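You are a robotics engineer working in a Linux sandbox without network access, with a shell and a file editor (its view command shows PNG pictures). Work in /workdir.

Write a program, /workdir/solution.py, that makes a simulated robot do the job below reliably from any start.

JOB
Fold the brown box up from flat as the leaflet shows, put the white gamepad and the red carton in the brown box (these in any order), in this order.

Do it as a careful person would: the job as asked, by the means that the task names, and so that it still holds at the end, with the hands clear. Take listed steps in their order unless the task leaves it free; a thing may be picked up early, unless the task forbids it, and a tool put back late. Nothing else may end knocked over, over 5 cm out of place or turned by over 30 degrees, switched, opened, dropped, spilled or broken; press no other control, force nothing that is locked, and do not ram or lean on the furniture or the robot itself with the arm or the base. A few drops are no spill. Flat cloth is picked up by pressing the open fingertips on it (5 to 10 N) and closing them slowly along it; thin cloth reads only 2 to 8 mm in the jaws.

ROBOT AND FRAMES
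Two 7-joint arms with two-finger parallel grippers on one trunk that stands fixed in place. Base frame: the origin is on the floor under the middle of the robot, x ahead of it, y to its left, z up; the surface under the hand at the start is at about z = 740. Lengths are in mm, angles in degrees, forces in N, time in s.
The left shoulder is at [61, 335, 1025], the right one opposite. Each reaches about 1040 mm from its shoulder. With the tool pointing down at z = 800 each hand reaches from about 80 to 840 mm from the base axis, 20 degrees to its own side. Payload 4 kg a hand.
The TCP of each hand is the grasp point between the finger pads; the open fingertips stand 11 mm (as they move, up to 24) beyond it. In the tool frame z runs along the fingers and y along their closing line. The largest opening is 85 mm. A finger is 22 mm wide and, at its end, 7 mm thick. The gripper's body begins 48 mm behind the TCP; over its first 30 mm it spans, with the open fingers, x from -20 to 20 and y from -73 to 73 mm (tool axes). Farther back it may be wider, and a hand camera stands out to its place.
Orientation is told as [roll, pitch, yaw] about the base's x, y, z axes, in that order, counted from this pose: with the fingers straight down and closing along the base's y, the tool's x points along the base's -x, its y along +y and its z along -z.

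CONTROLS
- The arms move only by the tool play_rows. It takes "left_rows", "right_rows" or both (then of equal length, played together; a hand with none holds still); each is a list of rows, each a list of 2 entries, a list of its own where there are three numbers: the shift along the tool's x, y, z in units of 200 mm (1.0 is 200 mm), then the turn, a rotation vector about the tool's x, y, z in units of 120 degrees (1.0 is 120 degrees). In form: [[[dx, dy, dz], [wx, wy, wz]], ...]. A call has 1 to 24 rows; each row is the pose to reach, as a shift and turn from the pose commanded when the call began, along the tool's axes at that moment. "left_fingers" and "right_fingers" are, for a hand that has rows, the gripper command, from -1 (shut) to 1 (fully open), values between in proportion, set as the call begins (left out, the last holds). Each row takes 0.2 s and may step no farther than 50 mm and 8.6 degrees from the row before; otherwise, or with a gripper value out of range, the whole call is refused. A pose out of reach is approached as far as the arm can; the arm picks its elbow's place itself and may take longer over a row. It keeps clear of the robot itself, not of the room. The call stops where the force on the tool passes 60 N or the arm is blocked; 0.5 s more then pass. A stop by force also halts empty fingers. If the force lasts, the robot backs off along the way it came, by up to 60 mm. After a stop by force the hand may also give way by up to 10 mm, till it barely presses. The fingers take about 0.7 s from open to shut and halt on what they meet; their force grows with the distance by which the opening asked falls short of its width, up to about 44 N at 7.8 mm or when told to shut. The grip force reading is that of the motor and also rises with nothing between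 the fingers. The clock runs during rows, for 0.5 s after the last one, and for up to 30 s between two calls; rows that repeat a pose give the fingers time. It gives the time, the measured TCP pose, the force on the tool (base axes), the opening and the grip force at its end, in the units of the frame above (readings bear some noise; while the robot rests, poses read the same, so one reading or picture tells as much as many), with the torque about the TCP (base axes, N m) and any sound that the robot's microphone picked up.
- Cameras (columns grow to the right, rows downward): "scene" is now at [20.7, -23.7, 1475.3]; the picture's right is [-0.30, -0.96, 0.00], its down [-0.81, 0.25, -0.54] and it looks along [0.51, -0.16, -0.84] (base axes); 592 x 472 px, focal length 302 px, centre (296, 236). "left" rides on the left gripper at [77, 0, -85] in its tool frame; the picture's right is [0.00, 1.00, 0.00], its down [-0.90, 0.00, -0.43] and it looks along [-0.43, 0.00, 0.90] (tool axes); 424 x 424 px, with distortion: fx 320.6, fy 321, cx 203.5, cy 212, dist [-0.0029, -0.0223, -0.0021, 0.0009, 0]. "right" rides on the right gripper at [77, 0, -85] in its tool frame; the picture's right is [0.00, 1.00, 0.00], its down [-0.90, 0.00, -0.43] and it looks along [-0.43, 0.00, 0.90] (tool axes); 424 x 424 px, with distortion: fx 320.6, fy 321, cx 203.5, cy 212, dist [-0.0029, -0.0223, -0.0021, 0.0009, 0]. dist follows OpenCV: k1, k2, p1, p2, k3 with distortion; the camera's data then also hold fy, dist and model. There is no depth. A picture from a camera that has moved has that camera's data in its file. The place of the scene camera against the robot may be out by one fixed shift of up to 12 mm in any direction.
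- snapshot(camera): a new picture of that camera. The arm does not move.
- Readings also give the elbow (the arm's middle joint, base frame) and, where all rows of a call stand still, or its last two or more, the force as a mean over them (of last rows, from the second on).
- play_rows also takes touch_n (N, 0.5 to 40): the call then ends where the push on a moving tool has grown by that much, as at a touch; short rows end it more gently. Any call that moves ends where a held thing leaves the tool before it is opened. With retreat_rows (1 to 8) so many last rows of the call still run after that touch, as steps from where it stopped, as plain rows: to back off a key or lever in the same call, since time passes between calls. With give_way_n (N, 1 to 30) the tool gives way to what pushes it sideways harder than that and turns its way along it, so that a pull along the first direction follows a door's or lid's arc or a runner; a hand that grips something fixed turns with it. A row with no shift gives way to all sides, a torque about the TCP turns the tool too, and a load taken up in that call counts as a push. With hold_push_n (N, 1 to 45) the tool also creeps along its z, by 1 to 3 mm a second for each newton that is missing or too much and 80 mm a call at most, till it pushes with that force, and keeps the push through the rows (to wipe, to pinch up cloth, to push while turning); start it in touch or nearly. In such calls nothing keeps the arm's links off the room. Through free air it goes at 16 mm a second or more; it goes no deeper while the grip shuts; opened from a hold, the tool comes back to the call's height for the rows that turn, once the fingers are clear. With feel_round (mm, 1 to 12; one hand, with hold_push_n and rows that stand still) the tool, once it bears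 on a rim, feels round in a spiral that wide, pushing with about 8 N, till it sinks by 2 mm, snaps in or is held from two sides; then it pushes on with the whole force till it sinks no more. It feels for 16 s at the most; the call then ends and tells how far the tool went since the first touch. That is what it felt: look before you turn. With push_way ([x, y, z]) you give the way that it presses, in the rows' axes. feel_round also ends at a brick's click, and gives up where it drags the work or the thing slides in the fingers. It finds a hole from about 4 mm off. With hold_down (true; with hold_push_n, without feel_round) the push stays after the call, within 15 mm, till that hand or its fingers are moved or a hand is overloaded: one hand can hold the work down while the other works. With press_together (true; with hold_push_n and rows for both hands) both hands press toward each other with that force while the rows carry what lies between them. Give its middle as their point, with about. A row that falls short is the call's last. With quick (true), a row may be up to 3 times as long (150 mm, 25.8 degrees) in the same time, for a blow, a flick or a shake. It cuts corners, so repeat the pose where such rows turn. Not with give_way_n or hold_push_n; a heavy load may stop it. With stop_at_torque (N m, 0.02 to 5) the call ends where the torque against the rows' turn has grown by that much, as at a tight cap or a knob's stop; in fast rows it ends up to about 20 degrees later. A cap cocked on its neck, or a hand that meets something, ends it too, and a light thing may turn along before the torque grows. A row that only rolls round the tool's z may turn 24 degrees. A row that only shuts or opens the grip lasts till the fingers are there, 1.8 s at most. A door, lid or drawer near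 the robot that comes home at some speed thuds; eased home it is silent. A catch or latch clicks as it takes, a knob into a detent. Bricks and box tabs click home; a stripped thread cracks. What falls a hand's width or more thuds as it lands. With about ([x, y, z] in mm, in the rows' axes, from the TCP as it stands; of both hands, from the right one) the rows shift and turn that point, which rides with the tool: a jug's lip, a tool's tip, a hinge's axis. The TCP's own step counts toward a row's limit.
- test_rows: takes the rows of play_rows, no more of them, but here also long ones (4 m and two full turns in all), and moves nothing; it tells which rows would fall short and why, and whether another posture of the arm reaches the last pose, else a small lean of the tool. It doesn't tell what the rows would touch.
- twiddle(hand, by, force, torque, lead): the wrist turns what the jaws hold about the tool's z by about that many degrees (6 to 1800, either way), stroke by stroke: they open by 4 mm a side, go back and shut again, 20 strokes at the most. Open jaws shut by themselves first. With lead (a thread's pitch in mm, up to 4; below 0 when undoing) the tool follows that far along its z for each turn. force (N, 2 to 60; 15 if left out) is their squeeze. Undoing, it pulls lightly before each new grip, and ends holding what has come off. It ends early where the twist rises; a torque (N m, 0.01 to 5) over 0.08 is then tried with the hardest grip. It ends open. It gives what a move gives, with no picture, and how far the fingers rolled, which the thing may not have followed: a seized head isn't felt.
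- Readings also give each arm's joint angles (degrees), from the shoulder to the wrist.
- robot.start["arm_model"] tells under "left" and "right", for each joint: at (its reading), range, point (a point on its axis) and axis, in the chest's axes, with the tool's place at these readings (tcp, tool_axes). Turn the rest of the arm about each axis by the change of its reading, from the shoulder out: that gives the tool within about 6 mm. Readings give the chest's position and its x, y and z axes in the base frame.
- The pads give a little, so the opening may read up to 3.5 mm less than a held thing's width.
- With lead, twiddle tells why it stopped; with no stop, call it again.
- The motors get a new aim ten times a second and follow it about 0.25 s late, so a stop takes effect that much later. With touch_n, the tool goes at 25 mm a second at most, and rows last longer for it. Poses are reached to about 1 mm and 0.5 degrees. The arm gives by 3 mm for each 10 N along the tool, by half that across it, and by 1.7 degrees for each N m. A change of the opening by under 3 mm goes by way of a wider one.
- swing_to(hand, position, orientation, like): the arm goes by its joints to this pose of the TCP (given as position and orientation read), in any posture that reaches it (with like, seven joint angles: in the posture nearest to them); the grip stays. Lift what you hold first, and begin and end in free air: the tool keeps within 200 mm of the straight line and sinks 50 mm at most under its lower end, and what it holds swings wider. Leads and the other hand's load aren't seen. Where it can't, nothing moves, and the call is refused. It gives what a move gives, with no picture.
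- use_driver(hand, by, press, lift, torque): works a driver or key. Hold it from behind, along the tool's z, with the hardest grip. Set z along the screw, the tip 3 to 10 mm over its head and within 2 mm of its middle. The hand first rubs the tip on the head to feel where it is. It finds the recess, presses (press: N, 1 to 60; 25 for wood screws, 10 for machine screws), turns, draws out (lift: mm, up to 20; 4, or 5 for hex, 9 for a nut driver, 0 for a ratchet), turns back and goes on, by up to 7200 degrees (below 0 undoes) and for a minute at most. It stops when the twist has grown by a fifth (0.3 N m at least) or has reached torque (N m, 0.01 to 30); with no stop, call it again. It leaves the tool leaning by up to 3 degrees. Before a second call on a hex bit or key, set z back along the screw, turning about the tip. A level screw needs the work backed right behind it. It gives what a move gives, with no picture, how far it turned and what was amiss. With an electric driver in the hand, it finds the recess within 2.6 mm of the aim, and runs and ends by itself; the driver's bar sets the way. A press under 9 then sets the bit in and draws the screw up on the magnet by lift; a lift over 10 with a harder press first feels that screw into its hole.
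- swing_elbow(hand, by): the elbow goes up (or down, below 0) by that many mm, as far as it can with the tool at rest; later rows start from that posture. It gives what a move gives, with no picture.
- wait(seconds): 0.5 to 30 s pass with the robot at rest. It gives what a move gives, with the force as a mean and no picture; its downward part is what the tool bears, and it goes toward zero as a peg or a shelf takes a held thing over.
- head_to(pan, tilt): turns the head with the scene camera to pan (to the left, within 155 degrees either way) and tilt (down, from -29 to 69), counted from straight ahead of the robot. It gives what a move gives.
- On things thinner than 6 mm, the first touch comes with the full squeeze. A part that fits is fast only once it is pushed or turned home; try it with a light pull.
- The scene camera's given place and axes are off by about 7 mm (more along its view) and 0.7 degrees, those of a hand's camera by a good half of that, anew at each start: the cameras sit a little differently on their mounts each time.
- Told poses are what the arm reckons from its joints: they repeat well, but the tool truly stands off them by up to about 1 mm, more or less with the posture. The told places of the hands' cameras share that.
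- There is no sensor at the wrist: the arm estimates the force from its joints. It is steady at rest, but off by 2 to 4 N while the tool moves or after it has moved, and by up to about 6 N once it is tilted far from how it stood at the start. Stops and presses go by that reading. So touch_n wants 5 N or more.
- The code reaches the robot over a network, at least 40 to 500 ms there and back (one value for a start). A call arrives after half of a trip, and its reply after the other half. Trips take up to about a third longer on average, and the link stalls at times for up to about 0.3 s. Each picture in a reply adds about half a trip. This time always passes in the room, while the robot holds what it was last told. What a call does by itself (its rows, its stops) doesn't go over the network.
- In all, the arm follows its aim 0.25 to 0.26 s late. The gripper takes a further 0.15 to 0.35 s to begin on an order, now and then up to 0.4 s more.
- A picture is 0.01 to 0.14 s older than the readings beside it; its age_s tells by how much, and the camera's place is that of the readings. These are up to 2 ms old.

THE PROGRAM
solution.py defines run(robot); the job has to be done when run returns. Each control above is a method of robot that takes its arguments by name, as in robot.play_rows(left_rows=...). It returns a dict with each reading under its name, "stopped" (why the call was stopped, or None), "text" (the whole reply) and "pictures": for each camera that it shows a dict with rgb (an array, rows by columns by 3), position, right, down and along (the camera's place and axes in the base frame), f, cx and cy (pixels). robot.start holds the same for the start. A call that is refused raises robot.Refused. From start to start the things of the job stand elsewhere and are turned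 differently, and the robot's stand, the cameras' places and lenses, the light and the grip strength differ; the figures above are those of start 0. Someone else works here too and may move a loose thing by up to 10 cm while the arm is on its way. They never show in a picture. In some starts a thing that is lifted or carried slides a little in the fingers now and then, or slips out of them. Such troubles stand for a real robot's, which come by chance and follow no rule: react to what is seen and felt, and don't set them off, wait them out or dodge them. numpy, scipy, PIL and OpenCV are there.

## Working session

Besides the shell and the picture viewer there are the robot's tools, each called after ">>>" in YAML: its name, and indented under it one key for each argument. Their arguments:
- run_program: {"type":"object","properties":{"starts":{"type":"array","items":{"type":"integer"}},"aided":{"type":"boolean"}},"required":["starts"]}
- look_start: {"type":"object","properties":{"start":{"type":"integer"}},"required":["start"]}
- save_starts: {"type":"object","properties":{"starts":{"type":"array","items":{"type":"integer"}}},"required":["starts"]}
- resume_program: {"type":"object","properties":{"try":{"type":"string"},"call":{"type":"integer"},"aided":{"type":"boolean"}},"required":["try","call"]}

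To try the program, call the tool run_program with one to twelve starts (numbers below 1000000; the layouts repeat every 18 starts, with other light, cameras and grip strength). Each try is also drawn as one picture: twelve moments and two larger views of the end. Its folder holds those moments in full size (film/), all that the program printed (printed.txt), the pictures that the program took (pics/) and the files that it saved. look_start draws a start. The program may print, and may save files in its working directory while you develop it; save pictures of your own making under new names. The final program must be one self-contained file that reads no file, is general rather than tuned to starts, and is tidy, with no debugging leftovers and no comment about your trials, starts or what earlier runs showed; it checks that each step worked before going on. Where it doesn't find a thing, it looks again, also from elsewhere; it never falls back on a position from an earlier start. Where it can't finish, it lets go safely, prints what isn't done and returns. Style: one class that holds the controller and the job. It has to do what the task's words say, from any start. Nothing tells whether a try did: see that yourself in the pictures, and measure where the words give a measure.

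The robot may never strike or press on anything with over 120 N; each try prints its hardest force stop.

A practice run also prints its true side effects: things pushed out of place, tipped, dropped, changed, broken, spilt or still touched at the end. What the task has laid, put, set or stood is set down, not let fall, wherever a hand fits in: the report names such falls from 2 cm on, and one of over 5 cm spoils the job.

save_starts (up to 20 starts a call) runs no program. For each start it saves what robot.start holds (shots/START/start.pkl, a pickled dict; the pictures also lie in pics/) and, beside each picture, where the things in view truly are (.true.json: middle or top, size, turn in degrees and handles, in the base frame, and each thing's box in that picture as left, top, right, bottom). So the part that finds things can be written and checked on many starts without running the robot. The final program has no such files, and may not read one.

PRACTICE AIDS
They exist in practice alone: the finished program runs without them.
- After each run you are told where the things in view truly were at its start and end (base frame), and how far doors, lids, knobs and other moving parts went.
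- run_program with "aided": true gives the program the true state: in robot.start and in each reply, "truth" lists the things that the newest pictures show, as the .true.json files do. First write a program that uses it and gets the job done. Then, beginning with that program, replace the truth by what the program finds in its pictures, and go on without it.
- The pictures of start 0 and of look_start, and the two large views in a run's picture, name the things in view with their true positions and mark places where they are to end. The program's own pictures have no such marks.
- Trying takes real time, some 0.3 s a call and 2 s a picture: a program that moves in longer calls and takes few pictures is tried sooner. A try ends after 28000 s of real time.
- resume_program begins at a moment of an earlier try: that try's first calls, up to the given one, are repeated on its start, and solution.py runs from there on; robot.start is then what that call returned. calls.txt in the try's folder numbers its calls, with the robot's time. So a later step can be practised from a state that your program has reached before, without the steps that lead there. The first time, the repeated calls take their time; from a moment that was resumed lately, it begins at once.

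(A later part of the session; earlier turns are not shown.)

View /tmp/m.png

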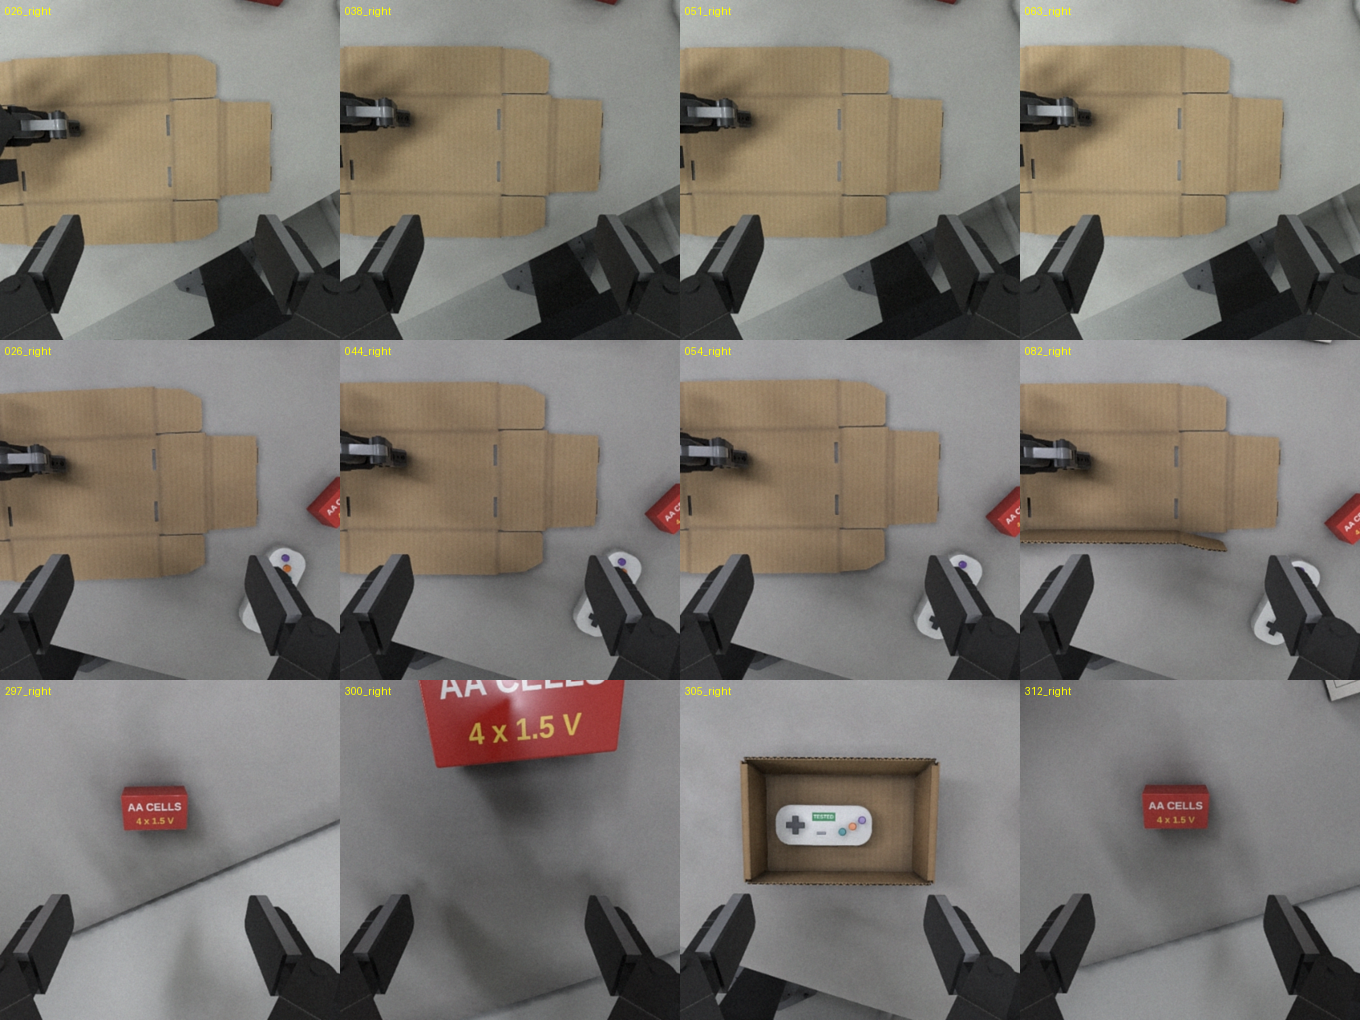

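>>> run_program:
  starts: [3018,3019,3020,3021,3022,3023,612345,723457,834569,945672,156783,267894]

```text
start 3018: the program ran to its end; ended at 670 s after 242 calls; force stops 0; side effects: none; picture: runs/060_start3018/film.png
truly, at the start (base frame, mm): brown box middle [480.0, 6.0, 741.0], turned 142.0 degrees; white gamepad middle [447.0, -415.0, 752.0], turned -28.0 degrees; brown box inside top [478.0, 3.0, 743.0], turned 142.0 degrees; red carton middle [468.0, -309.0, 755.0], turned -79.0 degrees; brown box front wall middle [541.0, 83.0, 741.0], turned to 0.0 degrees (shut 90.0, open 0.0); brown box left front ear middle [646.0, -1.0, 741.0], turned to 0.0 degrees (shut 90.0, open 0.0); brown box left back ear middle [527.0, -153.0, 741.0], turned to 0.0 degrees (shut 90.0, open 0.0); brown box right front ear middle [434.0, 165.0, 741.0], turned to 0.0 degrees (shut 90.0, open 0.0); brown box left outer wall middle [591.0, -80.0, 741.0], turned to 0.0 degrees (shut 90.0, open 0.0); brown box right outer wall middle [370.0, 92.0, 741.0], turned to 0.0 degrees (shut 90.0, open 0.0); brown box back wall middle [420.0, -72.0, 741.0], turned to 0.0 degrees (shut 90.0, open 0.0); brown box left wall top middle [618.0, -102.0, 741.0], turned to 0.0 degrees (shut 90.0, open 0.0); brown box right wall top middle [342.0, 113.0, 741.0], turned to 0.0 degrees (shut 90.0, open 0.0); brown box left inner wall middle [645.0, -123.0, 741.0], turned to 0.0 degrees (shut 90.0, open 0.0); brown box right back ear middle [315.0, 12.0, 741.0], turned to 0.0 degrees (shut 90.0, open 0.0); card box leaflet middle [833.0, -70.0, 873.0], turned -97.0 degrees
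truly, at the end (base frame, mm): brown box middle [484.0, 8.0, 741.0], turned 142.0 degrees; white gamepad middle [465.0, 22.0, 755.0], turned -38.0 degrees; brown box inside top [481.0, 5.0, 743.0], turned 142.0 degrees; red carton middle [540.0, -36.0, 758.0], turned -128.0 degrees; swab tube middle [405.0, 354.0, 780.0], turned -90.0 degrees; red tube cap middle [405.0, 291.0, 750.0], turned 90.0 degrees; blue spray cap middle [405.0, 417.0, 753.0], turned 90.0 degrees; dusting brush middle [405.0, 480.0, 777.0], turned -90.0 degrees; black tray middle [570.0, 425.0, 754.0], turned -90.0 degrees; brown box right wall top middle [401.0, 73.0, 804.0], turned to 93.7 degrees (shut 90.0, open 0.0); pocket spray middle [405.0, 543.0, 783.0], turned -90.0 degrees; brown box right outer wall middle [398.0, 75.0, 773.0], turned to 89.6 degrees (shut 90.0, open 0.0); brown box right inner wall middle [404.0, 70.0, 773.0], turned to 85.6 degrees (shut 90.0, open 0.0); brown box left back ear middle [544.0, -86.0, 773.0], turned to 89.6 degrees (shut 90.0, open 0.0); brown box left wall top middle [567.0, -57.0, 805.0], turned to 87.8 degrees (shut 90.0, open 0.0); brown box front wall middle [525.0, 61.0, 773.0], turned to 88.0 degrees (shut 90.0, open 0.0)
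truly, parts that move: brown box front wall turns from 90 (shut) to 0 (open) degrees: 0 at the start, 0 to 149 on the way, 88 at the end; brown box left front ear turns from 90 (shut) to 0 (open) degrees: 0 at the start, -36.6 to 158.9 on the way, 89.6 at the end; brown box left back ear turns from 90 (shut) to 0 (open) degrees: 0 at the start, -40 to 161.1 on the way, 89.6 at the end; brown box right front ear turns from 90 (shut) to 0 (open) degrees: 0 at the start, -36.6 to 158.3 on the way, 89.6 at the end; brown box left outer wall turns from 90 (shut) to 0 (open) degrees: 0 at the start, 0 to 90.4 on the way, 89.5 at the end; brown box right outer wall turns from 90 (shut) to 0 (open) degrees: 0 at the start, 0 to 90.4 on the way, 89.6 at the end; brown box back wall turns from 90 (shut) to 0 (open) degrees: 0 at the start, 0 to 149.8 on the way, 88.1 at the end; brown box left wall top turns from 90 (shut) to 0 (open) degrees: 0 at the start, 0 to 99.7 on the way, 87.8 at the end
Done: the box is folded up and both things lie in it.

start 3019: the program ran to its end; ended at 619 s after 243 calls; force stops 0; side effects: none; picture: runs/060_start3019/film.png
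truly, at the start (base frame, mm): brown box middle [355.0, -5.0, 741.0], turned -54.0 degrees; white gamepad middle [533.0, -343.0, 752.0], turned -149.0 degrees; brown box inside top [358.0, -2.0, 743.0], turned -54.0 degrees; red carton middle [288.0, -321.0, 755.0], turned -147.0 degrees; brown box right inner wall middle [477.0, -174.0, 741.0], turned to 0.0 degrees (shut 90.0, open 0.0); brown box back wall middle [434.0, 53.0, 741.0], turned to 0.0 degrees (shut 90.0, open 0.0); brown box right wall top middle [457.0, -146.0, 741.0], turned to 0.0 degrees (shut 90.0, open 0.0); brown box right back ear middle [512.0, -57.0, 741.0], turned to 0.0 degrees (shut 90.0, open 0.0); brown box right front ear middle [355.0, -171.0, 741.0], turned to 0.0 degrees (shut 90.0, open 0.0); brown box right outer wall middle [437.0, -118.0, 741.0], turned to 0.0 degrees (shut 90.0, open 0.0); brown box left back ear middle [354.0, 161.0, 741.0], turned to 0.0 degrees (shut 90.0, open 0.0); card box leaflet middle [755.0, -128.0, 873.0], turned -88.0 degrees; brown box left outer wall middle [273.0, 109.0, 741.0], turned to 0.0 degrees (shut 90.0, open 0.0); brown box left wall top middle [252.0, 137.0, 741.0], turned to 0.0 degrees (shut 90.0, open 0.0); brown box front wall middle [275.0, -62.0, 741.0], turned to 0.0 degrees (shut 90.0, open 0.0); black tray middle [470.0, 425.0, 754.0], turned -90.0 degrees
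truly, at the end (base frame, mm): brown box middle [356.0, -3.0, 741.0], turned -52.0 degrees; white gamepad middle [341.0, 14.0, 755.0], turned 128.0 degrees; brown box inside top [359.0, -1.0, 743.0], turned -52.0 degrees; red carton middle [400.0, -60.0, 758.0], turned -142.0 degrees; swab tube middle [305.0, 354.0, 780.0], turned -90.0 degrees; black tray middle [470.0, 425.0, 754.0], turned -90.0 degrees; red tube cap middle [305.0, 291.0, 750.0], turned 90.0 degrees; brown box right wall top middle [421.0, -87.0, 804.0], turned to 93.5 degrees (shut 90.0, open 0.0); blue spray cap middle [305.0, 417.0, 753.0], turned 90.0 degrees; dusting brush middle [305.0, 480.0, 777.0], turned -90.0 degrees; brown box right outer wall middle [423.0, -89.0, 773.0], turned to 89.6 degrees (shut 90.0, open 0.0); brown box right inner wall middle [418.0, -84.0, 773.0], turned to 85.8 degrees (shut 90.0, open 0.0); brown box left wall top middle [292.0, 80.0, 804.0], turned to 94.0 degrees (shut 90.0, open 0.0); care kit leaflet middle [719.0, 415.0, 873.0], turned -90.0 degrees; pocket spray middle [305.0, 543.0, 783.0], turned -90.0 degrees; brown box left outer wall middle [290.0, 82.0, 773.0], turned to 89.6 degrees (shut 90.0, open 0.0)
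truly, parts that move: brown box right inner wall turns from 90 (shut) to 0 (open) degrees: 0 at the start, 0 to 109.4 on the way, 85.8 at the end; brown box back wall turns from 90 (shut) to 0 (open) degrees: 0 at the start, 0 to 150.7 on the way, 89.7 at the end; brown box right wall top turns from 90 (shut) to 0 (open) degrees: 0 at the start, 0 to 98.6 on the way, 93.5 at the end; brown box right back ear turns from 90 (shut) to 0 (open) degrees: 0 at the start, -43.5 to 159 on the way, 89.6 at the end; brown box right front ear turns from 90 (shut) to 0 (open) degrees: 0 at the start, -44.7 to 161.2 on the way, 89.6 at the end; brown box right outer wall turns from 90 (shut) to 0 (open) degrees: 0 at the start, 0 to 90.4 on the way, 89.6 at the end; brown box left back ear turns from 90 (shut) to 0 (open) degrees: 0 at the start, -43.5 to 158.7 on the way, 89.6 at the end; brown box left outer wall turns from 90 (shut) to 0 (open) degrees: 0 at the start, 0 to 90.4 on the way, 89.6 at the end
Done: the box is folded up and both things lie in it.

start 3020: the program ran to its end; ended at 598 s after 242 calls; force stops 0; side effects: none; picture: runs/060_start3020/film.png
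truly, at the start (base frame, mm): brown box middle [576.0, 48.0, 741.0], turned 71.0 degrees; white gamepad middle [655.0, -265.0, 752.0], turned 9.0 degrees; brown box inside top [572.0, 49.0, 743.0], turned 71.0 degrees; red carton middle [656.0, -376.0, 755.0], turned 15.0 degrees; brown box back wall middle [483.0, 79.0, 741.0], turned to 0.0 degrees (shut 90.0, open 0.0); brown box right back ear middle [527.0, 206.0, 741.0], turned to 0.0 degrees (shut 90.0, open 0.0); brown box left back ear middle [441.0, -49.0, 741.0], turned to 0.0 degrees (shut 90.0, open 0.0); brown box left inner wall middle [509.0, -150.0, 741.0], turned to 0.0 degrees (shut 90.0, open 0.0); red tube cap middle [505.0, 291.0, 750.0], turned 90.0 degrees; brown box right outer wall middle [621.0, 180.0, 741.0], turned to 0.0 degrees (shut 90.0, open 0.0); brown box left outer wall middle [531.0, -85.0, 741.0], turned to 0.0 degrees (shut 90.0, open 0.0); brown box left wall top middle [520.0, -118.0, 741.0], turned to 0.0 degrees (shut 90.0, open 0.0); brown box right wall top middle [632.0, 213.0, 741.0], turned to 0.0 degrees (shut 90.0, open 0.0); swab tube middle [505.0, 354.0, 780.0], turned -90.0 degrees; brown box front wall middle [669.0, 16.0, 741.0], turned to 0.0 degrees (shut 90.0, open 0.0); brown box right inner wall middle [643.0, 246.0, 741.0], turned to 0.0 degrees (shut 90.0, open 0.0)
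truly, at the end (base frame, mm): brown box middle [578.0, 49.0, 741.0], turned 71.0 degrees; white gamepad middle [584.0, 69.0, 755.0], turned 70.0 degrees; brown box inside top [575.0, 50.0, 743.0], turned 71.0 degrees; red carton middle [552.0, -19.0, 758.0], turned -19.0 degrees; swab tube middle [505.0, 354.0, 780.0], turned -90.0 degrees; red tube cap middle [505.0, 291.0, 750.0], turned 90.0 degrees; blue spray cap middle [505.0, 417.0, 753.0], turned 90.0 degrees; dusting brush middle [505.0, 480.0, 777.0], turned -90.0 degrees; brown box right wall top middle [613.0, 148.0, 804.0], turned to 91.6 degrees (shut 90.0, open 0.0); brown box right outer wall middle [614.0, 151.0, 773.0], turned to 89.5 degrees (shut 90.0, open 0.0); brown box right inner wall middle [612.0, 145.0, 773.0], turned to 87.8 degrees (shut 90.0, open 0.0); pocket spray middle [505.0, 543.0, 783.0], turned -90.0 degrees; brown box left wall top middle [544.0, -51.0, 804.0], turned to 91.9 degrees (shut 90.0, open 0.0); brown box back wall middle [515.0, 71.0, 773.0], turned to 88.7 degrees (shut 90.0, open 0.0); black tray middle [670.0, 425.0, 754.0], turned -90.0 degrees; brown box left outer wall middle [543.0, -54.0, 773.0], turned to 89.5 degrees (shut 90.0, open 0.0)
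truly, parts that move: brown box back wall turns from 90 (shut) to 0 (open) degrees: 0 at the start, 0 to 148.7 on the way, 88.7 at the end; brown box right back ear turns from 90 (shut) to 0 (open) degrees: 0 at the start, -35.3 to 160.3 on the way, 89.6 at the end; brown box left back ear turns from 90 (shut) to 0 (open) degrees: 0 at the start, -35.3 to 161.2 on the way, 89.6 at the end; brown box left inner wall turns from 90 (shut) to 0 (open) degrees: 0 at the start, 0 to 112.4 on the way, 87.5 at the end; brown box right outer wall turns from 90 (shut) to 0 (open) degrees: 0 at the start, 0 to 90.4 on the way, 89.5 at the end; brown box left outer wall turns from 90 (shut) to 0 (open) degrees: 0 at the start, 0 to 90.4 on the way, 89.5 at the end; brown box left wall top turns from 90 (shut) to 0 (open) degrees: 0 at the start, 0 to 98.8 on the way, 91.9 at the end; brown box right wall top turns from 90 (shut) to 0 (open) degrees: 0 at the start, 0 to 99.7 on the way, 91.6 at the end
Done: the box is folded up and both things lie in it.

start 3021: the program ran to its end; ended at 687 s after 241 calls; force stops 0; side effects: none; picture: runs/060_start3021/film.png
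truly, at the start (base frame, mm): brown box middle [576.0, -55.0, 741.0], turned -129.0 degrees; white gamepad middle [633.0, -408.0, 752.0], turned -125.0 degrees; brown box inside top [579.0, -58.0, 743.0], turned -129.0 degrees; red carton middle [703.0, -245.0, 755.0], turned 85.0 degrees; brown box front wall middle [500.0, 7.0, 741.0], turned to 0.0 degrees (shut 90.0, open 0.0); red tube cap middle [455.0, 241.0, 750.0], turned 90.0 degrees; brown box left front ear middle [586.0, 110.0, 741.0], turned to 0.0 degrees (shut 90.0, open 0.0); swab tube middle [455.0, 304.0, 780.0], turned -90.0 degrees; brown box right front ear middle [416.0, -99.0, 741.0], turned to 0.0 degrees (shut 90.0, open 0.0); brown box left outer wall middle [664.0, 53.0, 741.0], turned to 0.0 degrees (shut 90.0, open 0.0); brown box left wall top middle [686.0, 80.0, 741.0], turned to 0.0 degrees (shut 90.0, open 0.0); brown box right inner wall middle [444.0, -218.0, 741.0], turned to 0.0 degrees (shut 90.0, open 0.0); brown box right back ear middle [566.0, -221.0, 741.0], turned to 0.0 degrees (shut 90.0, open 0.0); brown box right outer wall middle [488.0, -164.0, 741.0], turned to 0.0 degrees (shut 90.0, open 0.0); brown box left inner wall middle [708.0, 107.0, 741.0], turned to 0.0 degrees (shut 90.0, open 0.0); blue spray cap middle [455.0, 367.0, 753.0], turned 90.0 degrees
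truly, at the end (base frame, mm): brown box middle [577.0, -57.0, 741.0], turned -130.0 degrees; white gamepad middle [590.0, -41.0, 755.0], turned -130.0 degrees; brown box inside top [580.0, -59.0, 743.0], turned -130.0 degrees; red carton middle [530.0, -113.0, 758.0], turned 140.0 degrees; swab tube middle [455.0, 304.0, 780.0], turned -90.0 degrees; blue spray cap middle [455.0, 367.0, 753.0], turned 90.0 degrees; dusting brush middle [455.0, 430.0, 777.0], turned -90.0 degrees; red tube cap middle [455.0, 241.0, 750.0], turned 90.0 degrees; brown box right wall top middle [509.0, -137.0, 804.0], turned to 91.4 degrees (shut 90.0, open 0.0); brown box right back ear middle [538.0, -162.0, 773.0], turned to 89.6 degrees (shut 90.0, open 0.0); pocket spray middle [455.0, 493.0, 783.0], turned -90.0 degrees; brown box right outer wall middle [507.0, -140.0, 773.0], turned to 89.5 degrees (shut 90.0, open 0.0); brown box right inner wall middle [512.0, -134.0, 773.0], turned to 87.9 degrees (shut 90.0, open 0.0); black tray middle [620.0, 375.0, 754.0], turned -90.0 degrees; brown box back wall middle [629.0, -101.0, 773.0], turned to 87.1 degrees (shut 90.0, open 0.0); brown box front wall middle [526.0, -13.0, 773.0], turned to 88.7 degrees (shut 90.0, open 0.0)
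truly, parts that move: brown box front wall turns from 90 (shut) to 0 (open) degrees: 0 at the start, 0 to 148.6 on the way, 88.7 at the end; brown box left front ear turns from 90 (shut) to 0 (open) degrees: 0 at the start, -35 to 160.8 on the way, 89.6 at the end; brown box right front ear turns from 90 (shut) to 0 (open) degrees: 0 at the start, -35 to 161.1 on the way, 89.6 at the end; brown box left outer wall turns from 90 (shut) to 0 (open) degrees: 0 at the start, 0 to 90.4 on the way, 89.5 at the end; brown box left wall top turns from 90 (shut) to 0 (open) degrees: 0 at the start, 0 to 99.6 on the way, 87 at the end; brown box right inner wall turns from 90 (shut) to 0 (open) degrees: 0 at the start, 0 to 109.9 on the way, 87.9 at the end; brown box right back ear turns from 90 (shut) to 0 (open) degrees: 0 at the start, -27.9 to 159.4 on the way, 89.6 at the end; brown box right outer wall turns from 90 (shut) to 0 (open) degrees: 0 at the start, 0 to 90.4 on the way, 89.5 at the end
Done: the box is folded up and both things lie in it.

start 3022: the program ran to its end; ended at 643 s after 242 calls; force stops 0; side effects: none; picture: runs/060_start3022/film.png
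truly, at the start (base frame, mm): brown box middle [459.0, -66.0, 741.0], turned -108.0 degrees; white gamepad middle [443.0, -351.0, 752.0], turned -21.0 degrees; brown box inside top [463.0, -67.0, 743.0], turned -108.0 degrees; red carton middle [596.0, -336.0, 755.0], turned 15.0 degrees; brown box front wall middle [366.0, -35.0, 741.0], turned to 0.0 degrees (shut 90.0, open 0.0); brown box left front ear middle [410.0, 92.0, 741.0], turned to 0.0 degrees (shut 90.0, open 0.0); brown box right inner wall middle [394.0, -265.0, 741.0], turned to 0.0 degrees (shut 90.0, open 0.0); brown box right back ear middle [509.0, -224.0, 741.0], turned to 0.0 degrees (shut 90.0, open 0.0); brown box right wall top middle [405.0, -232.0, 741.0], turned to 0.0 degrees (shut 90.0, open 0.0); brown box left outer wall middle [503.0, 67.0, 741.0], turned to 0.0 degrees (shut 90.0, open 0.0); brown box left wall top middle [514.0, 100.0, 741.0], turned to 0.0 degrees (shut 90.0, open 0.0); brown box right outer wall middle [416.0, -199.0, 741.0], turned to 0.0 degrees (shut 90.0, open 0.0); brown box right front ear middle [325.0, -164.0, 741.0], turned to 0.0 degrees (shut 90.0, open 0.0); brown box left inner wall middle [525.0, 133.0, 741.0], turned to 0.0 degrees (shut 90.0, open 0.0); brown box back wall middle [553.0, -97.0, 741.0], turned to 0.0 degrees (shut 90.0, open 0.0); brown box left back ear middle [594.0, 32.0, 741.0], turned to 0.0 degrees (shut 90.0, open 0.0)
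truly, at the end (base frame, mm): brown box middle [461.0, -68.0, 741.0], turned -109.0 degrees; white gamepad middle [466.0, -48.0, 755.0], turned -109.0 degrees; brown box inside top [465.0, -70.0, 743.0], turned -109.0 degrees; red carton middle [436.0, -136.0, 758.0], turned -19.0 degrees; brown box right wall top middle [426.0, -168.0, 804.0], turned to 93.6 degrees (shut 90.0, open 0.0); swab tube middle [355.0, 354.0, 780.0], turned -90.0 degrees; brown box right back ear middle [462.0, -180.0, 773.0], turned to 89.6 degrees (shut 90.0, open 0.0); red tube cap middle [355.0, 291.0, 750.0], turned 90.0 degrees; brown box right outer wall middle [425.0, -171.0, 773.0], turned to 89.6 degrees (shut 90.0, open 0.0); brown box right inner wall middle [428.0, -164.0, 773.0], turned to 85.7 degrees (shut 90.0, open 0.0); black tray middle [520.0, 425.0, 754.0], turned -90.0 degrees; brown box right front ear middle [392.0, -155.0, 772.0], turned to 89.6 degrees (shut 90.0, open 0.0); blue spray cap middle [355.0, 417.0, 753.0], turned 90.0 degrees; dusting brush middle [355.0, 480.0, 777.0], turned -90.0 degrees; brown box back wall middle [525.0, -91.0, 773.0], turned to 87.3 degrees (shut 90.0, open 0.0); pocket spray middle [355.0, 543.0, 783.0], turned -90.0 degrees
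truly, parts that move: brown box front wall turns from 90 (shut) to 0 (open) degrees: 0 at the start, 0 to 151.1 on the way, 90.2 at the end; brown box left front ear turns from 90 (shut) to 0 (open) degrees: 0 at the start, -45.1 to 160.8 on the way, 89.6 at the end; brown box right inner wall turns from 90 (shut) to 0 (open) degrees: 0 at the start, 0 to 110.3 on the way, 85.7 at the end; brown box right back ear turns from 90 (shut) to 0 (open) degrees: 0 at the start, -27.9 to 159.4 on the way, 89.6 at the end; brown box right wall top turns from 90 (shut) to 0 (open) degrees: 0 at the start, 0 to 99.6 on the way, 93.6 at the end; brown box left outer wall turns from 90 (shut) to 0 (open) degrees: 0 at the start, 0 to 90.4 on the way, 89.6 at the end; brown box left wall top turns from 90 (shut) to 0 (open) degrees: 0 at the start, 0 to 99.9 on the way, 92.1 at the end; brown box right outer wall turns from 90 (shut) to 0 (open) degrees: 0 at the start, 0 to 90.4 on the way, 89.6 at the end
Done: the box is folded up and both things lie in it.

start 3023: the program ran to its end; ended at 617 s after 243 calls; force stops 0; side effects: none; picture: runs/060_start3023/film.png
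truly, at the start (base frame, mm): brown box middle [460.0, -36.0, 741.0], turned 101.0 degrees; white gamepad middle [474.0, -370.0, 752.0], turned -162.0 degrees; brown box inside top [456.0, -36.0, 743.0], turned 101.0 degrees; red carton middle [639.0, -196.0, 755.0], turned -37.0 degrees; brown box left inner wall middle [501.0, -241.0, 741.0], turned to 0.0 degrees (shut 90.0, open 0.0); brown box right back ear middle [339.0, 78.0, 741.0], turned to 0.0 degrees (shut 90.0, open 0.0); brown box back wall middle [364.0, -55.0, 741.0], turned to 0.0 degrees (shut 90.0, open 0.0); brown box left wall top middle [494.0, -207.0, 741.0], turned to 0.0 degrees (shut 90.0, open 0.0); brown box right outer wall middle [433.0, 102.0, 741.0], turned to 0.0 degrees (shut 90.0, open 0.0); brown box right wall top middle [426.0, 136.0, 741.0], turned to 0.0 degrees (shut 90.0, open 0.0); brown box left outer wall middle [488.0, -173.0, 741.0], turned to 0.0 degrees (shut 90.0, open 0.0); brown box right inner wall middle [419.0, 170.0, 741.0], turned to 0.0 degrees (shut 90.0, open 0.0); brown box right front ear middle [529.0, 116.0, 741.0], turned to 0.0 degrees (shut 90.0, open 0.0); brown box left back ear middle [392.0, -187.0, 741.0], turned to 0.0 degrees (shut 90.0, open 0.0); brown box left front ear middle [581.0, -149.0, 741.0], turned to 0.0 degrees (shut 90.0, open 0.0); brown box front wall middle [556.0, -16.0, 741.0], turned to 0.0 degrees (shut 90.0, open 0.0)
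truly, at the end (base frame, mm): brown box middle [460.0, -36.0, 741.0], turned 101.0 degrees; white gamepad middle [456.0, -18.0, 755.0], turned -79.0 degrees; brown box inside top [456.0, -37.0, 743.0], turned 101.0 degrees; red carton middle [472.0, -109.0, 758.0], turned 11.0 degrees; swab tube middle [405.0, 354.0, 780.0], turned -90.0 degrees; red tube cap middle [405.0, 291.0, 750.0], turned 90.0 degrees; brown box left wall top middle [480.0, -140.0, 804.0], turned to 92.1 degrees (shut 90.0, open 0.0); blue spray cap middle [405.0, 417.0, 753.0], turned 90.0 degrees; dusting brush middle [405.0, 480.0, 777.0], turned -90.0 degrees; brown box left outer wall middle [480.0, -143.0, 773.0], turned to 89.6 degrees (shut 90.0, open 0.0); brown box left inner wall middle [479.0, -136.0, 773.0], turned to 87.2 degrees (shut 90.0, open 0.0); black tray middle [570.0, 425.0, 754.0], turned -90.0 degrees; brown box right wall top middle [440.0, 67.0, 804.0], turned to 92.8 degrees (shut 90.0, open 0.0); pocket spray middle [405.0, 543.0, 783.0], turned -90.0 degrees; brown box right outer wall middle [440.0, 70.0, 773.0], turned to 89.6 degrees (shut 90.0, open 0.0); brown box right inner wall middle [441.0, 63.0, 773.0], turned to 86.6 degrees (shut 90.0, open 0.0)
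truly, parts that move: brown box left inner wall turns from 90 (shut) to 0 (open) degrees: 0 at the start, 0 to 109.3 on the way, 87.2 at the end; brown box right back ear turns from 90 (shut) to 0 (open) degrees: 0 at the start, -37.9 to 163.2 on the way, 89.6 at the end; brown box back wall turns from 90 (shut) to 0 (open) degrees: 0 at the start, 0 to 149.3 on the way, 88.9 at the end; brown box left wall top turns from 90 (shut) to 0 (open) degrees: 0 at the start, 0 to 98.6 on the way, 92.1 at the end; brown box right outer wall turns from 90 (shut) to 0 (open) degrees: 0 at the start, 0 to 90.4 on the way, 89.6 at the end; brown box right wall top turns from 90 (shut) to 0 (open) degrees: 0 at the start, 0 to 99.7 on the way, 92.8 at the end; brown box left outer wall turns from 90 (shut) to 0 (open) degrees: 0 at the start, 0 to 90.4 on the way, 89.6 at the end; brown box right inner wall turns from 90 (shut) to 0 (open) degrees: 0 at the start, 0 to 110.4 on the way, 86.6 at the end
Done: the box is folded up and both things lie in it.

start 612345: the program ran to its end; ended at 618 s after 242 calls; force stops 0; side effects: none; picture: runs/060_start612345/film.png
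truly, at the start (base frame, mm): brown box middle [515.0, 51.0, 741.0], turned 62.0 degrees; white gamepad middle [471.0, -350.0, 752.0], turned 3.0 degrees; brown box inside top [511.0, 53.0, 743.0], turned 62.0 degrees; red carton middle [589.0, -245.0, 755.0], turned -131.0 degrees; brown box back wall middle [428.0, 98.0, 741.0], turned to 0.0 degrees (shut 90.0, open 0.0); brown box left inner wall middle [415.0, -133.0, 741.0], turned to 0.0 degrees (shut 90.0, open 0.0); brown box right back ear middle [493.0, 216.0, 741.0], turned to 0.0 degrees (shut 90.0, open 0.0); brown box left front ear middle [536.0, -114.0, 741.0], turned to 0.0 degrees (shut 90.0, open 0.0); brown box left back ear middle [365.0, -22.0, 741.0], turned to 0.0 degrees (shut 90.0, open 0.0); brown box right outer wall middle [581.0, 174.0, 741.0], turned to 0.0 degrees (shut 90.0, open 0.0); brown box left wall top middle [431.0, -103.0, 741.0], turned to 0.0 degrees (shut 90.0, open 0.0); brown box left outer wall middle [448.0, -72.0, 741.0], turned to 0.0 degrees (shut 90.0, open 0.0); red tube cap middle [405.0, 291.0, 750.0], turned 90.0 degrees; brown box front wall middle [601.0, 4.0, 741.0], turned to 0.0 degrees (shut 90.0, open 0.0); brown box right wall top middle [598.0, 205.0, 741.0], turned to 0.0 degrees (shut 90.0, open 0.0); swab tube middle [405.0, 354.0, 780.0], turned -90.0 degrees
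truly, at the end (base frame, mm): brown box middle [519.0, 49.0, 741.0], turned 61.0 degrees; white gamepad middle [528.0, 67.0, 755.0], turned 61.0 degrees; brown box inside top [515.0, 51.0, 743.0], turned 61.0 degrees; red carton middle [483.0, -13.0, 758.0], turned 151.0 degrees; swab tube middle [405.0, 354.0, 780.0], turned -90.0 degrees; red tube cap middle [405.0, 291.0, 750.0], turned 90.0 degrees; blue spray cap middle [405.0, 417.0, 753.0], turned 90.0 degrees; brown box right wall top middle [570.0, 141.0, 804.0], turned to 93.5 degrees (shut 90.0, open 0.0); dusting brush middle [405.0, 480.0, 777.0], turned -90.0 degrees; black tray middle [570.0, 425.0, 754.0], turned -90.0 degrees; brown box right outer wall middle [571.0, 144.0, 773.0], turned to 89.6 degrees (shut 90.0, open 0.0); brown box right inner wall middle [568.0, 138.0, 773.0], turned to 85.8 degrees (shut 90.0, open 0.0); brown box back wall middle [461.0, 81.0, 773.0], turned to 90.6 degrees (shut 90.0, open 0.0); pocket spray middle [405.0, 543.0, 783.0], turned -90.0 degrees; brown box left wall top middle [467.0, -43.0, 804.0], turned to 93.9 degrees (shut 90.0, open 0.0); brown box left outer wall middle [466.0, -46.0, 773.0], turned to 89.6 degrees (shut 90.0, open 0.0)
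truly, parts that move: brown box back wall turns from 90 (shut) to 0 (open) degrees: 0 at the start, 0 to 151.8 on the way, 90.6 at the end; brown box left inner wall turns from 90 (shut) to 0 (open) degrees: 0 at the start, 0 to 109.4 on the way, 85.5 at the end; brown box right back ear turns from 90 (shut) to 0 (open) degrees: 0 at the start, -47.8 to 161.5 on the way, 89.6 at the end; brown box left front ear turns from 90 (shut) to 0 (open) degrees: 0 at the start, -27.9 to 159.2 on the way, 89.6 at the end; brown box left back ear turns from 90 (shut) to 0 (open) degrees: 0 at the start, -47.8 to 161.1 on the way, 89.6 at the end; brown box right outer wall turns from 90 (shut) to 0 (open) degrees: 0 at the start, 0 to 90.4 on the way, 89.6 at the end; brown box left wall top turns from 90 (shut) to 0 (open) degrees: 0 at the start, 0 to 98.9 on the way, 93.9 at the end; brown box left outer wall turns from 90 (shut) to 0 (open) degrees: 0 at the start, 0 to 90.4 on the way, 89.6 at the end
Done: the box is folded up and both things lie in it.

start 723457: the program ran to its end; ended at 635 s after 241 calls; force stops 0; side effects: none; picture: runs/060_start723457/film.png
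truly, at the start (base frame, mm): brown box middle [516.0, -26.0, 741.0], turned 129.0 degrees; white gamepad middle [463.0, -399.0, 752.0], turned 66.0 degrees; brown box inside top [513.0, -29.0, 743.0], turned 129.0 degrees; red carton middle [578.0, -340.0, 755.0], turned -172.0 degrees; brown box right back ear middle [356.0, 18.0, 741.0], turned to 0.0 degrees (shut 90.0, open 0.0); brown box right outer wall middle [428.0, 83.0, 741.0], turned to 0.0 degrees (shut 90.0, open 0.0); brown box back wall middle [439.0, -88.0, 741.0], turned to 0.0 degrees (shut 90.0, open 0.0); brown box right wall top middle [406.0, 110.0, 741.0], turned to 0.0 degrees (shut 90.0, open 0.0); brown box right inner wall middle [385.0, 137.0, 741.0], turned to 0.0 degrees (shut 90.0, open 0.0); brown box left back ear middle [525.0, -192.0, 741.0], turned to 0.0 degrees (shut 90.0, open 0.0); brown box right front ear middle [507.0, 139.0, 741.0], turned to 0.0 degrees (shut 90.0, open 0.0); brown box front wall middle [592.0, 35.0, 741.0], turned to 0.0 degrees (shut 90.0, open 0.0); brown box left inner wall middle [647.0, -189.0, 741.0], turned to 0.0 degrees (shut 90.0, open 0.0); brown box left wall top middle [625.0, -163.0, 741.0], turned to 0.0 degrees (shut 90.0, open 0.0); brown box left outer wall middle [603.0, -136.0, 741.0], turned to 0.0 degrees (shut 90.0, open 0.0); red tube cap middle [455.0, 291.0, 750.0], turned 90.0 degrees
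truly, at the end (base frame, mm): brown box middle [519.0, -26.0, 741.0], turned 130.0 degrees; white gamepad middle [504.0, -9.0, 755.0], turned 130.0 degrees; brown box inside top [516.0, -28.0, 743.0], turned 130.0 degrees; red carton middle [563.0, -81.0, 758.0], turned -141.0 degrees; swab tube middle [455.0, 354.0, 780.0], turned -90.0 degrees; red tube cap middle [455.0, 291.0, 750.0], turned 90.0 degrees; blue spray cap middle [455.0, 417.0, 753.0], turned 90.0 degrees; dusting brush middle [455.0, 480.0, 777.0], turned -90.0 degrees; brown box left wall top middle [587.0, -106.0, 804.0], turned to 92.9 degrees (shut 90.0, open 0.0); brown box right wall top middle [451.0, 55.0, 804.0], turned to 93.2 degrees (shut 90.0, open 0.0); black tray middle [620.0, 425.0, 754.0], turned -90.0 degrees; pocket spray middle [455.0, 543.0, 783.0], turned -90.0 degrees; brown box back wall middle [468.0, -69.0, 773.0], turned to 90.1 degrees (shut 90.0, open 0.0); brown box left outer wall middle [589.0, -109.0, 773.0], turned to 89.6 degrees (shut 90.0, open 0.0); brown box right outer wall middle [449.0, 57.0, 773.0], turned to 89.6 degrees (shut 90.0, open 0.0); brown box left inner wall middle [584.0, -103.0, 773.0], turned to 86.5 degrees (shut 90.0, open 0.0)
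truly, parts that move: brown box right back ear turns from 90 (shut) to 0 (open) degrees: 0 at the start, -44.8 to 160.9 on the way, 89.6 at the end; brown box right outer wall turns from 90 (shut) to 0 (open) degrees: 0 at the start, 0 to 90.4 on the way, 89.6 at the end; brown box back wall turns from 90 (shut) to 0 (open) degrees: 0 at the start, 0 to 151 on the way, 90.1 at the end; brown box right wall top turns from 90 (shut) to 0 (open) degrees: 0 at the start, 0 to 98.8 on the way, 93.2 at the end; brown box right inner wall turns from 90 (shut) to 0 (open) degrees: 0 at the start, 0 to 111.6 on the way, 86.2 at the end; brown box left back ear turns from 90 (shut) to 0 (open) degrees: 0 at the start, -44.8 to 162 on the way, 89.6 at the end; brown box right front ear turns from 90 (shut) to 0 (open) degrees: 0 at the start, -27.9 to 159.4 on the way, 89.6 at the end; brown box front wall turns from 90 (shut) to 0 (open) degrees: 0 at the start, 0 to 146.9 on the way, 87 at the end
Done: the box is folded up and both things lie in it.

start 834569: the program ran to its end; ended at 594 s after 236 calls; force stops 0; side effects: none; picture: runs/060_start834569/film.png
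truly, at the start (base frame, mm): brown box middle [460.0, -36.0, 741.0], turned 101.0 degrees; white gamepad middle [474.0, -370.0, 752.0], turned -162.0 degrees; brown box inside top [456.0, -36.0, 743.0], turned 101.0 degrees; red carton middle [639.0, -196.0, 755.0], turned -37.0 degrees; brown box right outer wall middle [433.0, 102.0, 741.0], turned to 0.0 degrees (shut 90.0, open 0.0); brown box front wall middle [556.0, -16.0, 741.0], turned to 0.0 degrees (shut 90.0, open 0.0); brown box right front ear middle [529.0, 116.0, 741.0], turned to 0.0 degrees (shut 90.0, open 0.0); brown box right wall top middle [426.0, 136.0, 741.0], turned to 0.0 degrees (shut 90.0, open 0.0); brown box back wall middle [364.0, -55.0, 741.0], turned to 0.0 degrees (shut 90.0, open 0.0); brown box right back ear middle [339.0, 78.0, 741.0], turned to 0.0 degrees (shut 90.0, open 0.0); brown box right inner wall middle [419.0, 170.0, 741.0], turned to 0.0 degrees (shut 90.0, open 0.0); brown box left outer wall middle [488.0, -173.0, 741.0], turned to 0.0 degrees (shut 90.0, open 0.0); brown box left front ear middle [581.0, -149.0, 741.0], turned to 0.0 degrees (shut 90.0, open 0.0); brown box left back ear middle [392.0, -187.0, 741.0], turned to 0.0 degrees (shut 90.0, open 0.0); brown box left inner wall middle [501.0, -241.0, 741.0], turned to 0.0 degrees (shut 90.0, open 0.0); brown box left wall top middle [494.0, -207.0, 741.0], turned to 0.0 degrees (shut 90.0, open 0.0)
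truly, at the end (base frame, mm): brown box middle [463.0, -36.0, 741.0], turned 102.0 degrees; white gamepad middle [460.0, -18.0, 755.0], turned -78.0 degrees; brown box inside top [459.0, -37.0, 743.0], turned 102.0 degrees; red carton middle [478.0, -109.0, 758.0], turned 12.0 degrees; swab tube middle [405.0, 354.0, 780.0], turned -90.0 degrees; red tube cap middle [405.0, 291.0, 750.0], turned 90.0 degrees; brown box left wall top middle [484.0, -139.0, 804.0], turned to 93.0 degrees (shut 90.0, open 0.0); blue spray cap middle [405.0, 417.0, 753.0], turned 90.0 degrees; brown box left back ear middle [448.0, -147.0, 772.0], turned to 89.6 degrees (shut 90.0, open 0.0); dusting brush middle [405.0, 480.0, 777.0], turned -90.0 degrees; brown box left outer wall middle [485.0, -143.0, 773.0], turned to 89.6 degrees (shut 90.0, open 0.0); brown box left inner wall middle [483.0, -136.0, 773.0], turned to 86.3 degrees (shut 90.0, open 0.0); black tray middle [570.0, 425.0, 754.0], turned -90.0 degrees; brown box right wall top middle [441.0, 67.0, 804.0], turned to 92.9 degrees (shut 90.0, open 0.0); pocket spray middle [405.0, 543.0, 783.0], turned -90.0 degrees; brown box right outer wall middle [441.0, 70.0, 773.0], turned to 89.6 degrees (shut 90.0, open 0.0)
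truly, parts that move: brown box right outer wall turns from 90 (shut) to 0 (open) degrees: 0 at the start, 0 to 90.4 on the way, 89.6 at the end; brown box front wall turns from 90 (shut) to 0 (open) degrees: 0 at the start, 0 to 146.7 on the way, 87.2 at the end; brown box right front ear turns from 90 (shut) to 0 (open) degrees: 0 at the start, -27.9 to 158.2 on the way, 89.6 at the end; brown box right wall top turns from 90 (shut) to 0 (open) degrees: 0 at the start, 0 to 98.4 on the way, 92.9 at the end; brown box back wall turns from 90 (shut) to 0 (open) degrees: 0 at the start, 0 to 151.3 on the way, 90.2 at the end; brown box right back ear turns from 90 (shut) to 0 (open) degrees: 0 at the start, -45.6 to 161.4 on the way, 89.6 at the end; brown box right inner wall turns from 90 (shut) to 0 (open) degrees: 0 at the start, 0 to 110.4 on the way, 86.4 at the end; brown box left outer wall turns from 90 (shut) to 0 (open) degrees: 0 at the start, 0 to 90.4 on the way, 89.6 at the end
Done: the box is folded up and both things lie in it.

start 945672: the program ran to its end; ended at 593 s after 236 calls; force stops 0; side effects: none; picture: runs/060_start945672/film.png
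truly, at the start (base frame, mm): brown box middle [513.0, -55.0, 741.0], turned -94.0 degrees; white gamepad middle [534.0, -390.0, 752.0], turned -77.0 degrees; brown box inside top [517.0, -55.0, 743.0], turned -94.0 degrees; red carton middle [372.0, -284.0, 755.0], turned 61.0 degrees; brown box front wall middle [415.0, -48.0, 741.0], turned to 0.0 degrees (shut 90.0, open 0.0); brown box left front ear middle [427.0, 87.0, 741.0], turned to 0.0 degrees (shut 90.0, open 0.0); brown box right inner wall middle [498.0, -263.0, 741.0], turned to 0.0 degrees (shut 90.0, open 0.0); brown box left outer wall middle [524.0, 85.0, 741.0], turned to 0.0 degrees (shut 90.0, open 0.0); brown box right front ear middle [407.0, -182.0, 741.0], turned to 0.0 degrees (shut 90.0, open 0.0); brown box right wall top middle [500.0, -229.0, 741.0], turned to 0.0 degrees (shut 90.0, open 0.0); brown box left wall top middle [526.0, 120.0, 741.0], turned to 0.0 degrees (shut 90.0, open 0.0); brown box left inner wall middle [529.0, 154.0, 741.0], turned to 0.0 degrees (shut 90.0, open 0.0); brown box right outer wall middle [503.0, -194.0, 741.0], turned to 0.0 degrees (shut 90.0, open 0.0); brown box right back ear middle [600.0, -196.0, 741.0], turned to 0.0 degrees (shut 90.0, open 0.0); brown box back wall middle [611.0, -62.0, 741.0], turned to 0.0 degrees (shut 90.0, open 0.0); brown box left back ear middle [620.0, 72.0, 741.0], turned to 0.0 degrees (shut 90.0, open 0.0)
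truly, at the end (base frame, mm): brown box middle [516.0, -56.0, 741.0], turned -95.0 degrees; white gamepad middle [516.0, -35.0, 755.0], turned -95.0 degrees; brown box inside top [520.0, -56.0, 743.0], turned -95.0 degrees; red carton middle [507.0, -128.0, 758.0], turned -5.0 degrees; swab tube middle [405.0, 354.0, 780.0], turned -90.0 degrees; brown box right wall top middle [506.0, -161.0, 804.0], turned to 93.9 degrees (shut 90.0, open 0.0); red tube cap middle [405.0, 291.0, 750.0], turned 90.0 degrees; blue spray cap middle [405.0, 417.0, 753.0], turned 90.0 degrees; brown box right outer wall middle [506.0, -164.0, 773.0], turned to 89.6 degrees (shut 90.0, open 0.0); brown box right inner wall middle [507.0, -157.0, 773.0], turned to 85.5 degrees (shut 90.0, open 0.0); dusting brush middle [405.0, 480.0, 777.0], turned -90.0 degrees; brown box right back ear middle [544.0, -164.0, 773.0], turned to 89.6 degrees (shut 90.0, open 0.0); black tray middle [570.0, 425.0, 754.0], turned -90.0 degrees; pocket spray middle [405.0, 543.0, 783.0], turned -90.0 degrees; brown box left wall top middle [525.0, 49.0, 804.0], turned to 91.1 degrees (shut 90.0, open 0.0); brown box front wall middle [449.0, -50.0, 773.0], turned to 89.8 degrees (shut 90.0, open 0.0)
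truly, parts that move: brown box front wall turns from 90 (shut) to 0 (open) degrees: 0 at the start, 0 to 150.7 on the way, 89.8 at the end; brown box left front ear turns from 90 (shut) to 0 (open) degrees: 0 at the start, -43.4 to 161.4 on the way, 89.6 at the end; brown box right inner wall turns from 90 (shut) to 0 (open) degrees: 0 at the start, -0.1 to 108.9 on the way, 85.5 at the end; brown box left outer wall turns from 90 (shut) to 0 (open) degrees: 0 at the start, 0 to 90.4 on the way, 89.6 at the end; brown box right front ear turns from 90 (shut) to 0 (open) degrees: 0 at the start, -43.4 to 162 on the way, 89.6 at the end; brown box right wall top turns from 90 (shut) to 0 (open) degrees: 0 at the start, 0 to 99.4 on the way, 93.9 at the end; brown box left wall top turns from 90 (shut) to 0 (open) degrees: 0 at the start, 0 to 99.1 on the way, 91.1 at the end; brown box left inner wall turns from 90 (shut) to 0 (open) degrees: 0 at the start, 0 to 109.6 on the way, 88.3 at the end
Done: the box is folded up and both things lie in it.

start 156783: the program ran to its end; ended at 616 s after 242 calls; force stops 0; side effects: none; picture: runs/060_start156783/film.png
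truly, at the start (base frame, mm): brown box middle [515.0, 51.0, 741.0], turned 62.0 degrees; white gamepad middle [471.0, -350.0, 752.0], turned 3.0 degrees; brown box inside top [511.0, 53.0, 743.0], turned 62.0 degrees; red carton middle [589.0, -245.0, 755.0], turned -131.0 degrees; brown box back wall middle [428.0, 98.0, 741.0], turned to 0.0 degrees (shut 90.0, open 0.0); brown box left back ear middle [365.0, -22.0, 741.0], turned to 0.0 degrees (shut 90.0, open 0.0); brown box left outer wall middle [448.0, -72.0, 741.0], turned to 0.0 degrees (shut 90.0, open 0.0); brown box front wall middle [601.0, 4.0, 741.0], turned to 0.0 degrees (shut 90.0, open 0.0); brown box right back ear middle [493.0, 216.0, 741.0], turned to 0.0 degrees (shut 90.0, open 0.0); brown box left wall top middle [431.0, -103.0, 741.0], turned to 0.0 degrees (shut 90.0, open 0.0); brown box right outer wall middle [581.0, 174.0, 741.0], turned to 0.0 degrees (shut 90.0, open 0.0); brown box left front ear middle [536.0, -114.0, 741.0], turned to 0.0 degrees (shut 90.0, open 0.0); brown box left inner wall middle [415.0, -133.0, 741.0], turned to 0.0 degrees (shut 90.0, open 0.0); brown box right wall top middle [598.0, 205.0, 741.0], turned to 0.0 degrees (shut 90.0, open 0.0); brown box right front ear middle [664.0, 124.0, 741.0], turned to 0.0 degrees (shut 90.0, open 0.0); red tube cap middle [405.0, 291.0, 750.0], turned 90.0 degrees
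truly, at the end (base frame, mm): brown box middle [517.0, 50.0, 741.0], turned 61.0 degrees; white gamepad middle [525.0, 66.0, 755.0], turned 61.0 degrees; brown box inside top [513.0, 52.0, 743.0], turned 61.0 degrees; red carton middle [482.0, -15.0, 758.0], turned 151.0 degrees; swab tube middle [405.0, 354.0, 780.0], turned -90.0 degrees; red tube cap middle [405.0, 291.0, 750.0], turned 90.0 degrees; blue spray cap middle [405.0, 417.0, 753.0], turned 90.0 degrees; brown box right wall top middle [567.0, 142.0, 804.0], turned to 92.8 degrees (shut 90.0, open 0.0); dusting brush middle [405.0, 480.0, 777.0], turned -90.0 degrees; black tray middle [570.0, 425.0, 754.0], turned -90.0 degrees; brown box right outer wall middle [569.0, 145.0, 773.0], turned to 89.6 degrees (shut 90.0, open 0.0); brown box right inner wall middle [566.0, 139.0, 773.0], turned to 86.6 degrees (shut 90.0, open 0.0); brown box back wall middle [458.0, 82.0, 773.0], turned to 89.1 degrees (shut 90.0, open 0.0); pocket spray middle [405.0, 543.0, 783.0], turned -90.0 degrees; brown box left wall top middle [466.0, -42.0, 804.0], turned to 93.2 degrees (shut 90.0, open 0.0); brown box left outer wall middle [464.0, -45.0, 773.0], turned to 89.6 degrees (shut 90.0, open 0.0)
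truly, parts that move: brown box back wall turns from 90 (shut) to 0 (open) degrees: 0 at the start, 0 to 149.5 on the way, 89.1 at the end; brown box left back ear turns from 90 (shut) to 0 (open) degrees: 0 at the start, -38.5 to 161.1 on the way, 89.6 at the end; brown box left outer wall turns from 90 (shut) to 0 (open) degrees: 0 at the start, 0 to 90.4 on the way, 89.6 at the end; brown box front wall turns from 90 (shut) to 0 (open) degrees: 0 at the start, 0 to 146.8 on the way, 87.2 at the end; brown box right back ear turns from 90 (shut) to 0 (open) degrees: 0 at the start, -38.5 to 160.8 on the way, 89.6 at the end; brown box left wall top turns from 90 (shut) to 0 (open) degrees: 0 at the start, 0 to 99.2 on the way, 93.2 at the end; brown box right outer wall turns from 90 (shut) to 0 (open) degrees: 0 at the start, 0 to 90.4 on the way, 89.6 at the end; brown box left front ear turns from 90 (shut) to 0 (open) degrees: 0 at the start, -27.9 to 159.2 on the way, 89.6 at the end
Done: the box is folded up and both things lie in it.

start 267894: the program ran to its end; ended at 614 s after 249 calls; force stops 0; side effects: none; picture: runs/060_start267894/film.png
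truly, at the start (base frame, mm): brown box middle [477.0, -23.0, 741.0], turned 73.0 degrees; white gamepad middle [464.0, -344.0, 752.0], turned 137.0 degrees; brown box inside top [473.0, -22.0, 743.0], turned 73.0 degrees; red carton middle [598.0, -240.0, 755.0], turned -177.0 degrees; brown box left inner wall middle [417.0, -223.0, 741.0], turned to 0.0 degrees (shut 90.0, open 0.0); brown box right outer wall middle [517.0, 111.0, 741.0], turned to 0.0 degrees (shut 90.0, open 0.0); brown box left wall top middle [427.0, -190.0, 741.0], turned to 0.0 degrees (shut 90.0, open 0.0); brown box right front ear middle [608.0, 79.0, 741.0], turned to 0.0 degrees (shut 90.0, open 0.0); brown box right wall top middle [527.0, 145.0, 741.0], turned to 0.0 degrees (shut 90.0, open 0.0); brown box front wall middle [571.0, -51.0, 741.0], turned to 0.0 degrees (shut 90.0, open 0.0); brown box left outer wall middle [437.0, -157.0, 741.0], turned to 0.0 degrees (shut 90.0, open 0.0); brown box right inner wall middle [537.0, 178.0, 741.0], turned to 0.0 degrees (shut 90.0, open 0.0); brown box left back ear middle [346.0, -124.0, 741.0], turned to 0.0 degrees (shut 90.0, open 0.0); brown box right back ear middle [423.0, 134.0, 741.0], turned to 0.0 degrees (shut 90.0, open 0.0); brown box back wall middle [383.0, 5.0, 741.0], turned to 0.0 degrees (shut 90.0, open 0.0); brown box left front ear middle [531.0, -180.0, 741.0], turned to 0.0 degrees (shut 90.0, open 0.0)
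truly, at the end (base frame, mm): brown box middle [476.0, -23.0, 741.0], turned 73.0 degrees; white gamepad middle [481.0, -1.0, 755.0], turned 74.0 degrees; brown box inside top [472.0, -22.0, 743.0], turned 73.0 degrees; red carton middle [454.0, -90.0, 758.0], turned 163.0 degrees; swab tube middle [405.0, 354.0, 780.0], turned -90.0 degrees; red tube cap middle [405.0, 291.0, 750.0], turned 90.0 degrees; brown box left wall top middle [446.0, -124.0, 804.0], turned to 92.1 degrees (shut 90.0, open 0.0); blue spray cap middle [405.0, 417.0, 753.0], turned 90.0 degrees; dusting brush middle [405.0, 480.0, 777.0], turned -90.0 degrees; brown box left front ear middle [482.0, -135.0, 773.0], turned to 89.6 degrees (shut 90.0, open 0.0); brown box left outer wall middle [445.0, -127.0, 773.0], turned to 89.6 degrees (shut 90.0, open 0.0); black tray middle [570.0, 425.0, 754.0], turned -90.0 degrees; brown box left inner wall middle [447.0, -120.0, 773.0], turned to 87.3 degrees (shut 90.0, open 0.0); brown box right wall top middle [506.0, 78.0, 804.0], turned to 92.1 degrees (shut 90.0, open 0.0); pocket spray middle [405.0, 543.0, 783.0], turned -90.0 degrees; brown box right outer wall middle [507.0, 81.0, 773.0], turned to 89.6 degrees (shut 90.0, open 0.0)
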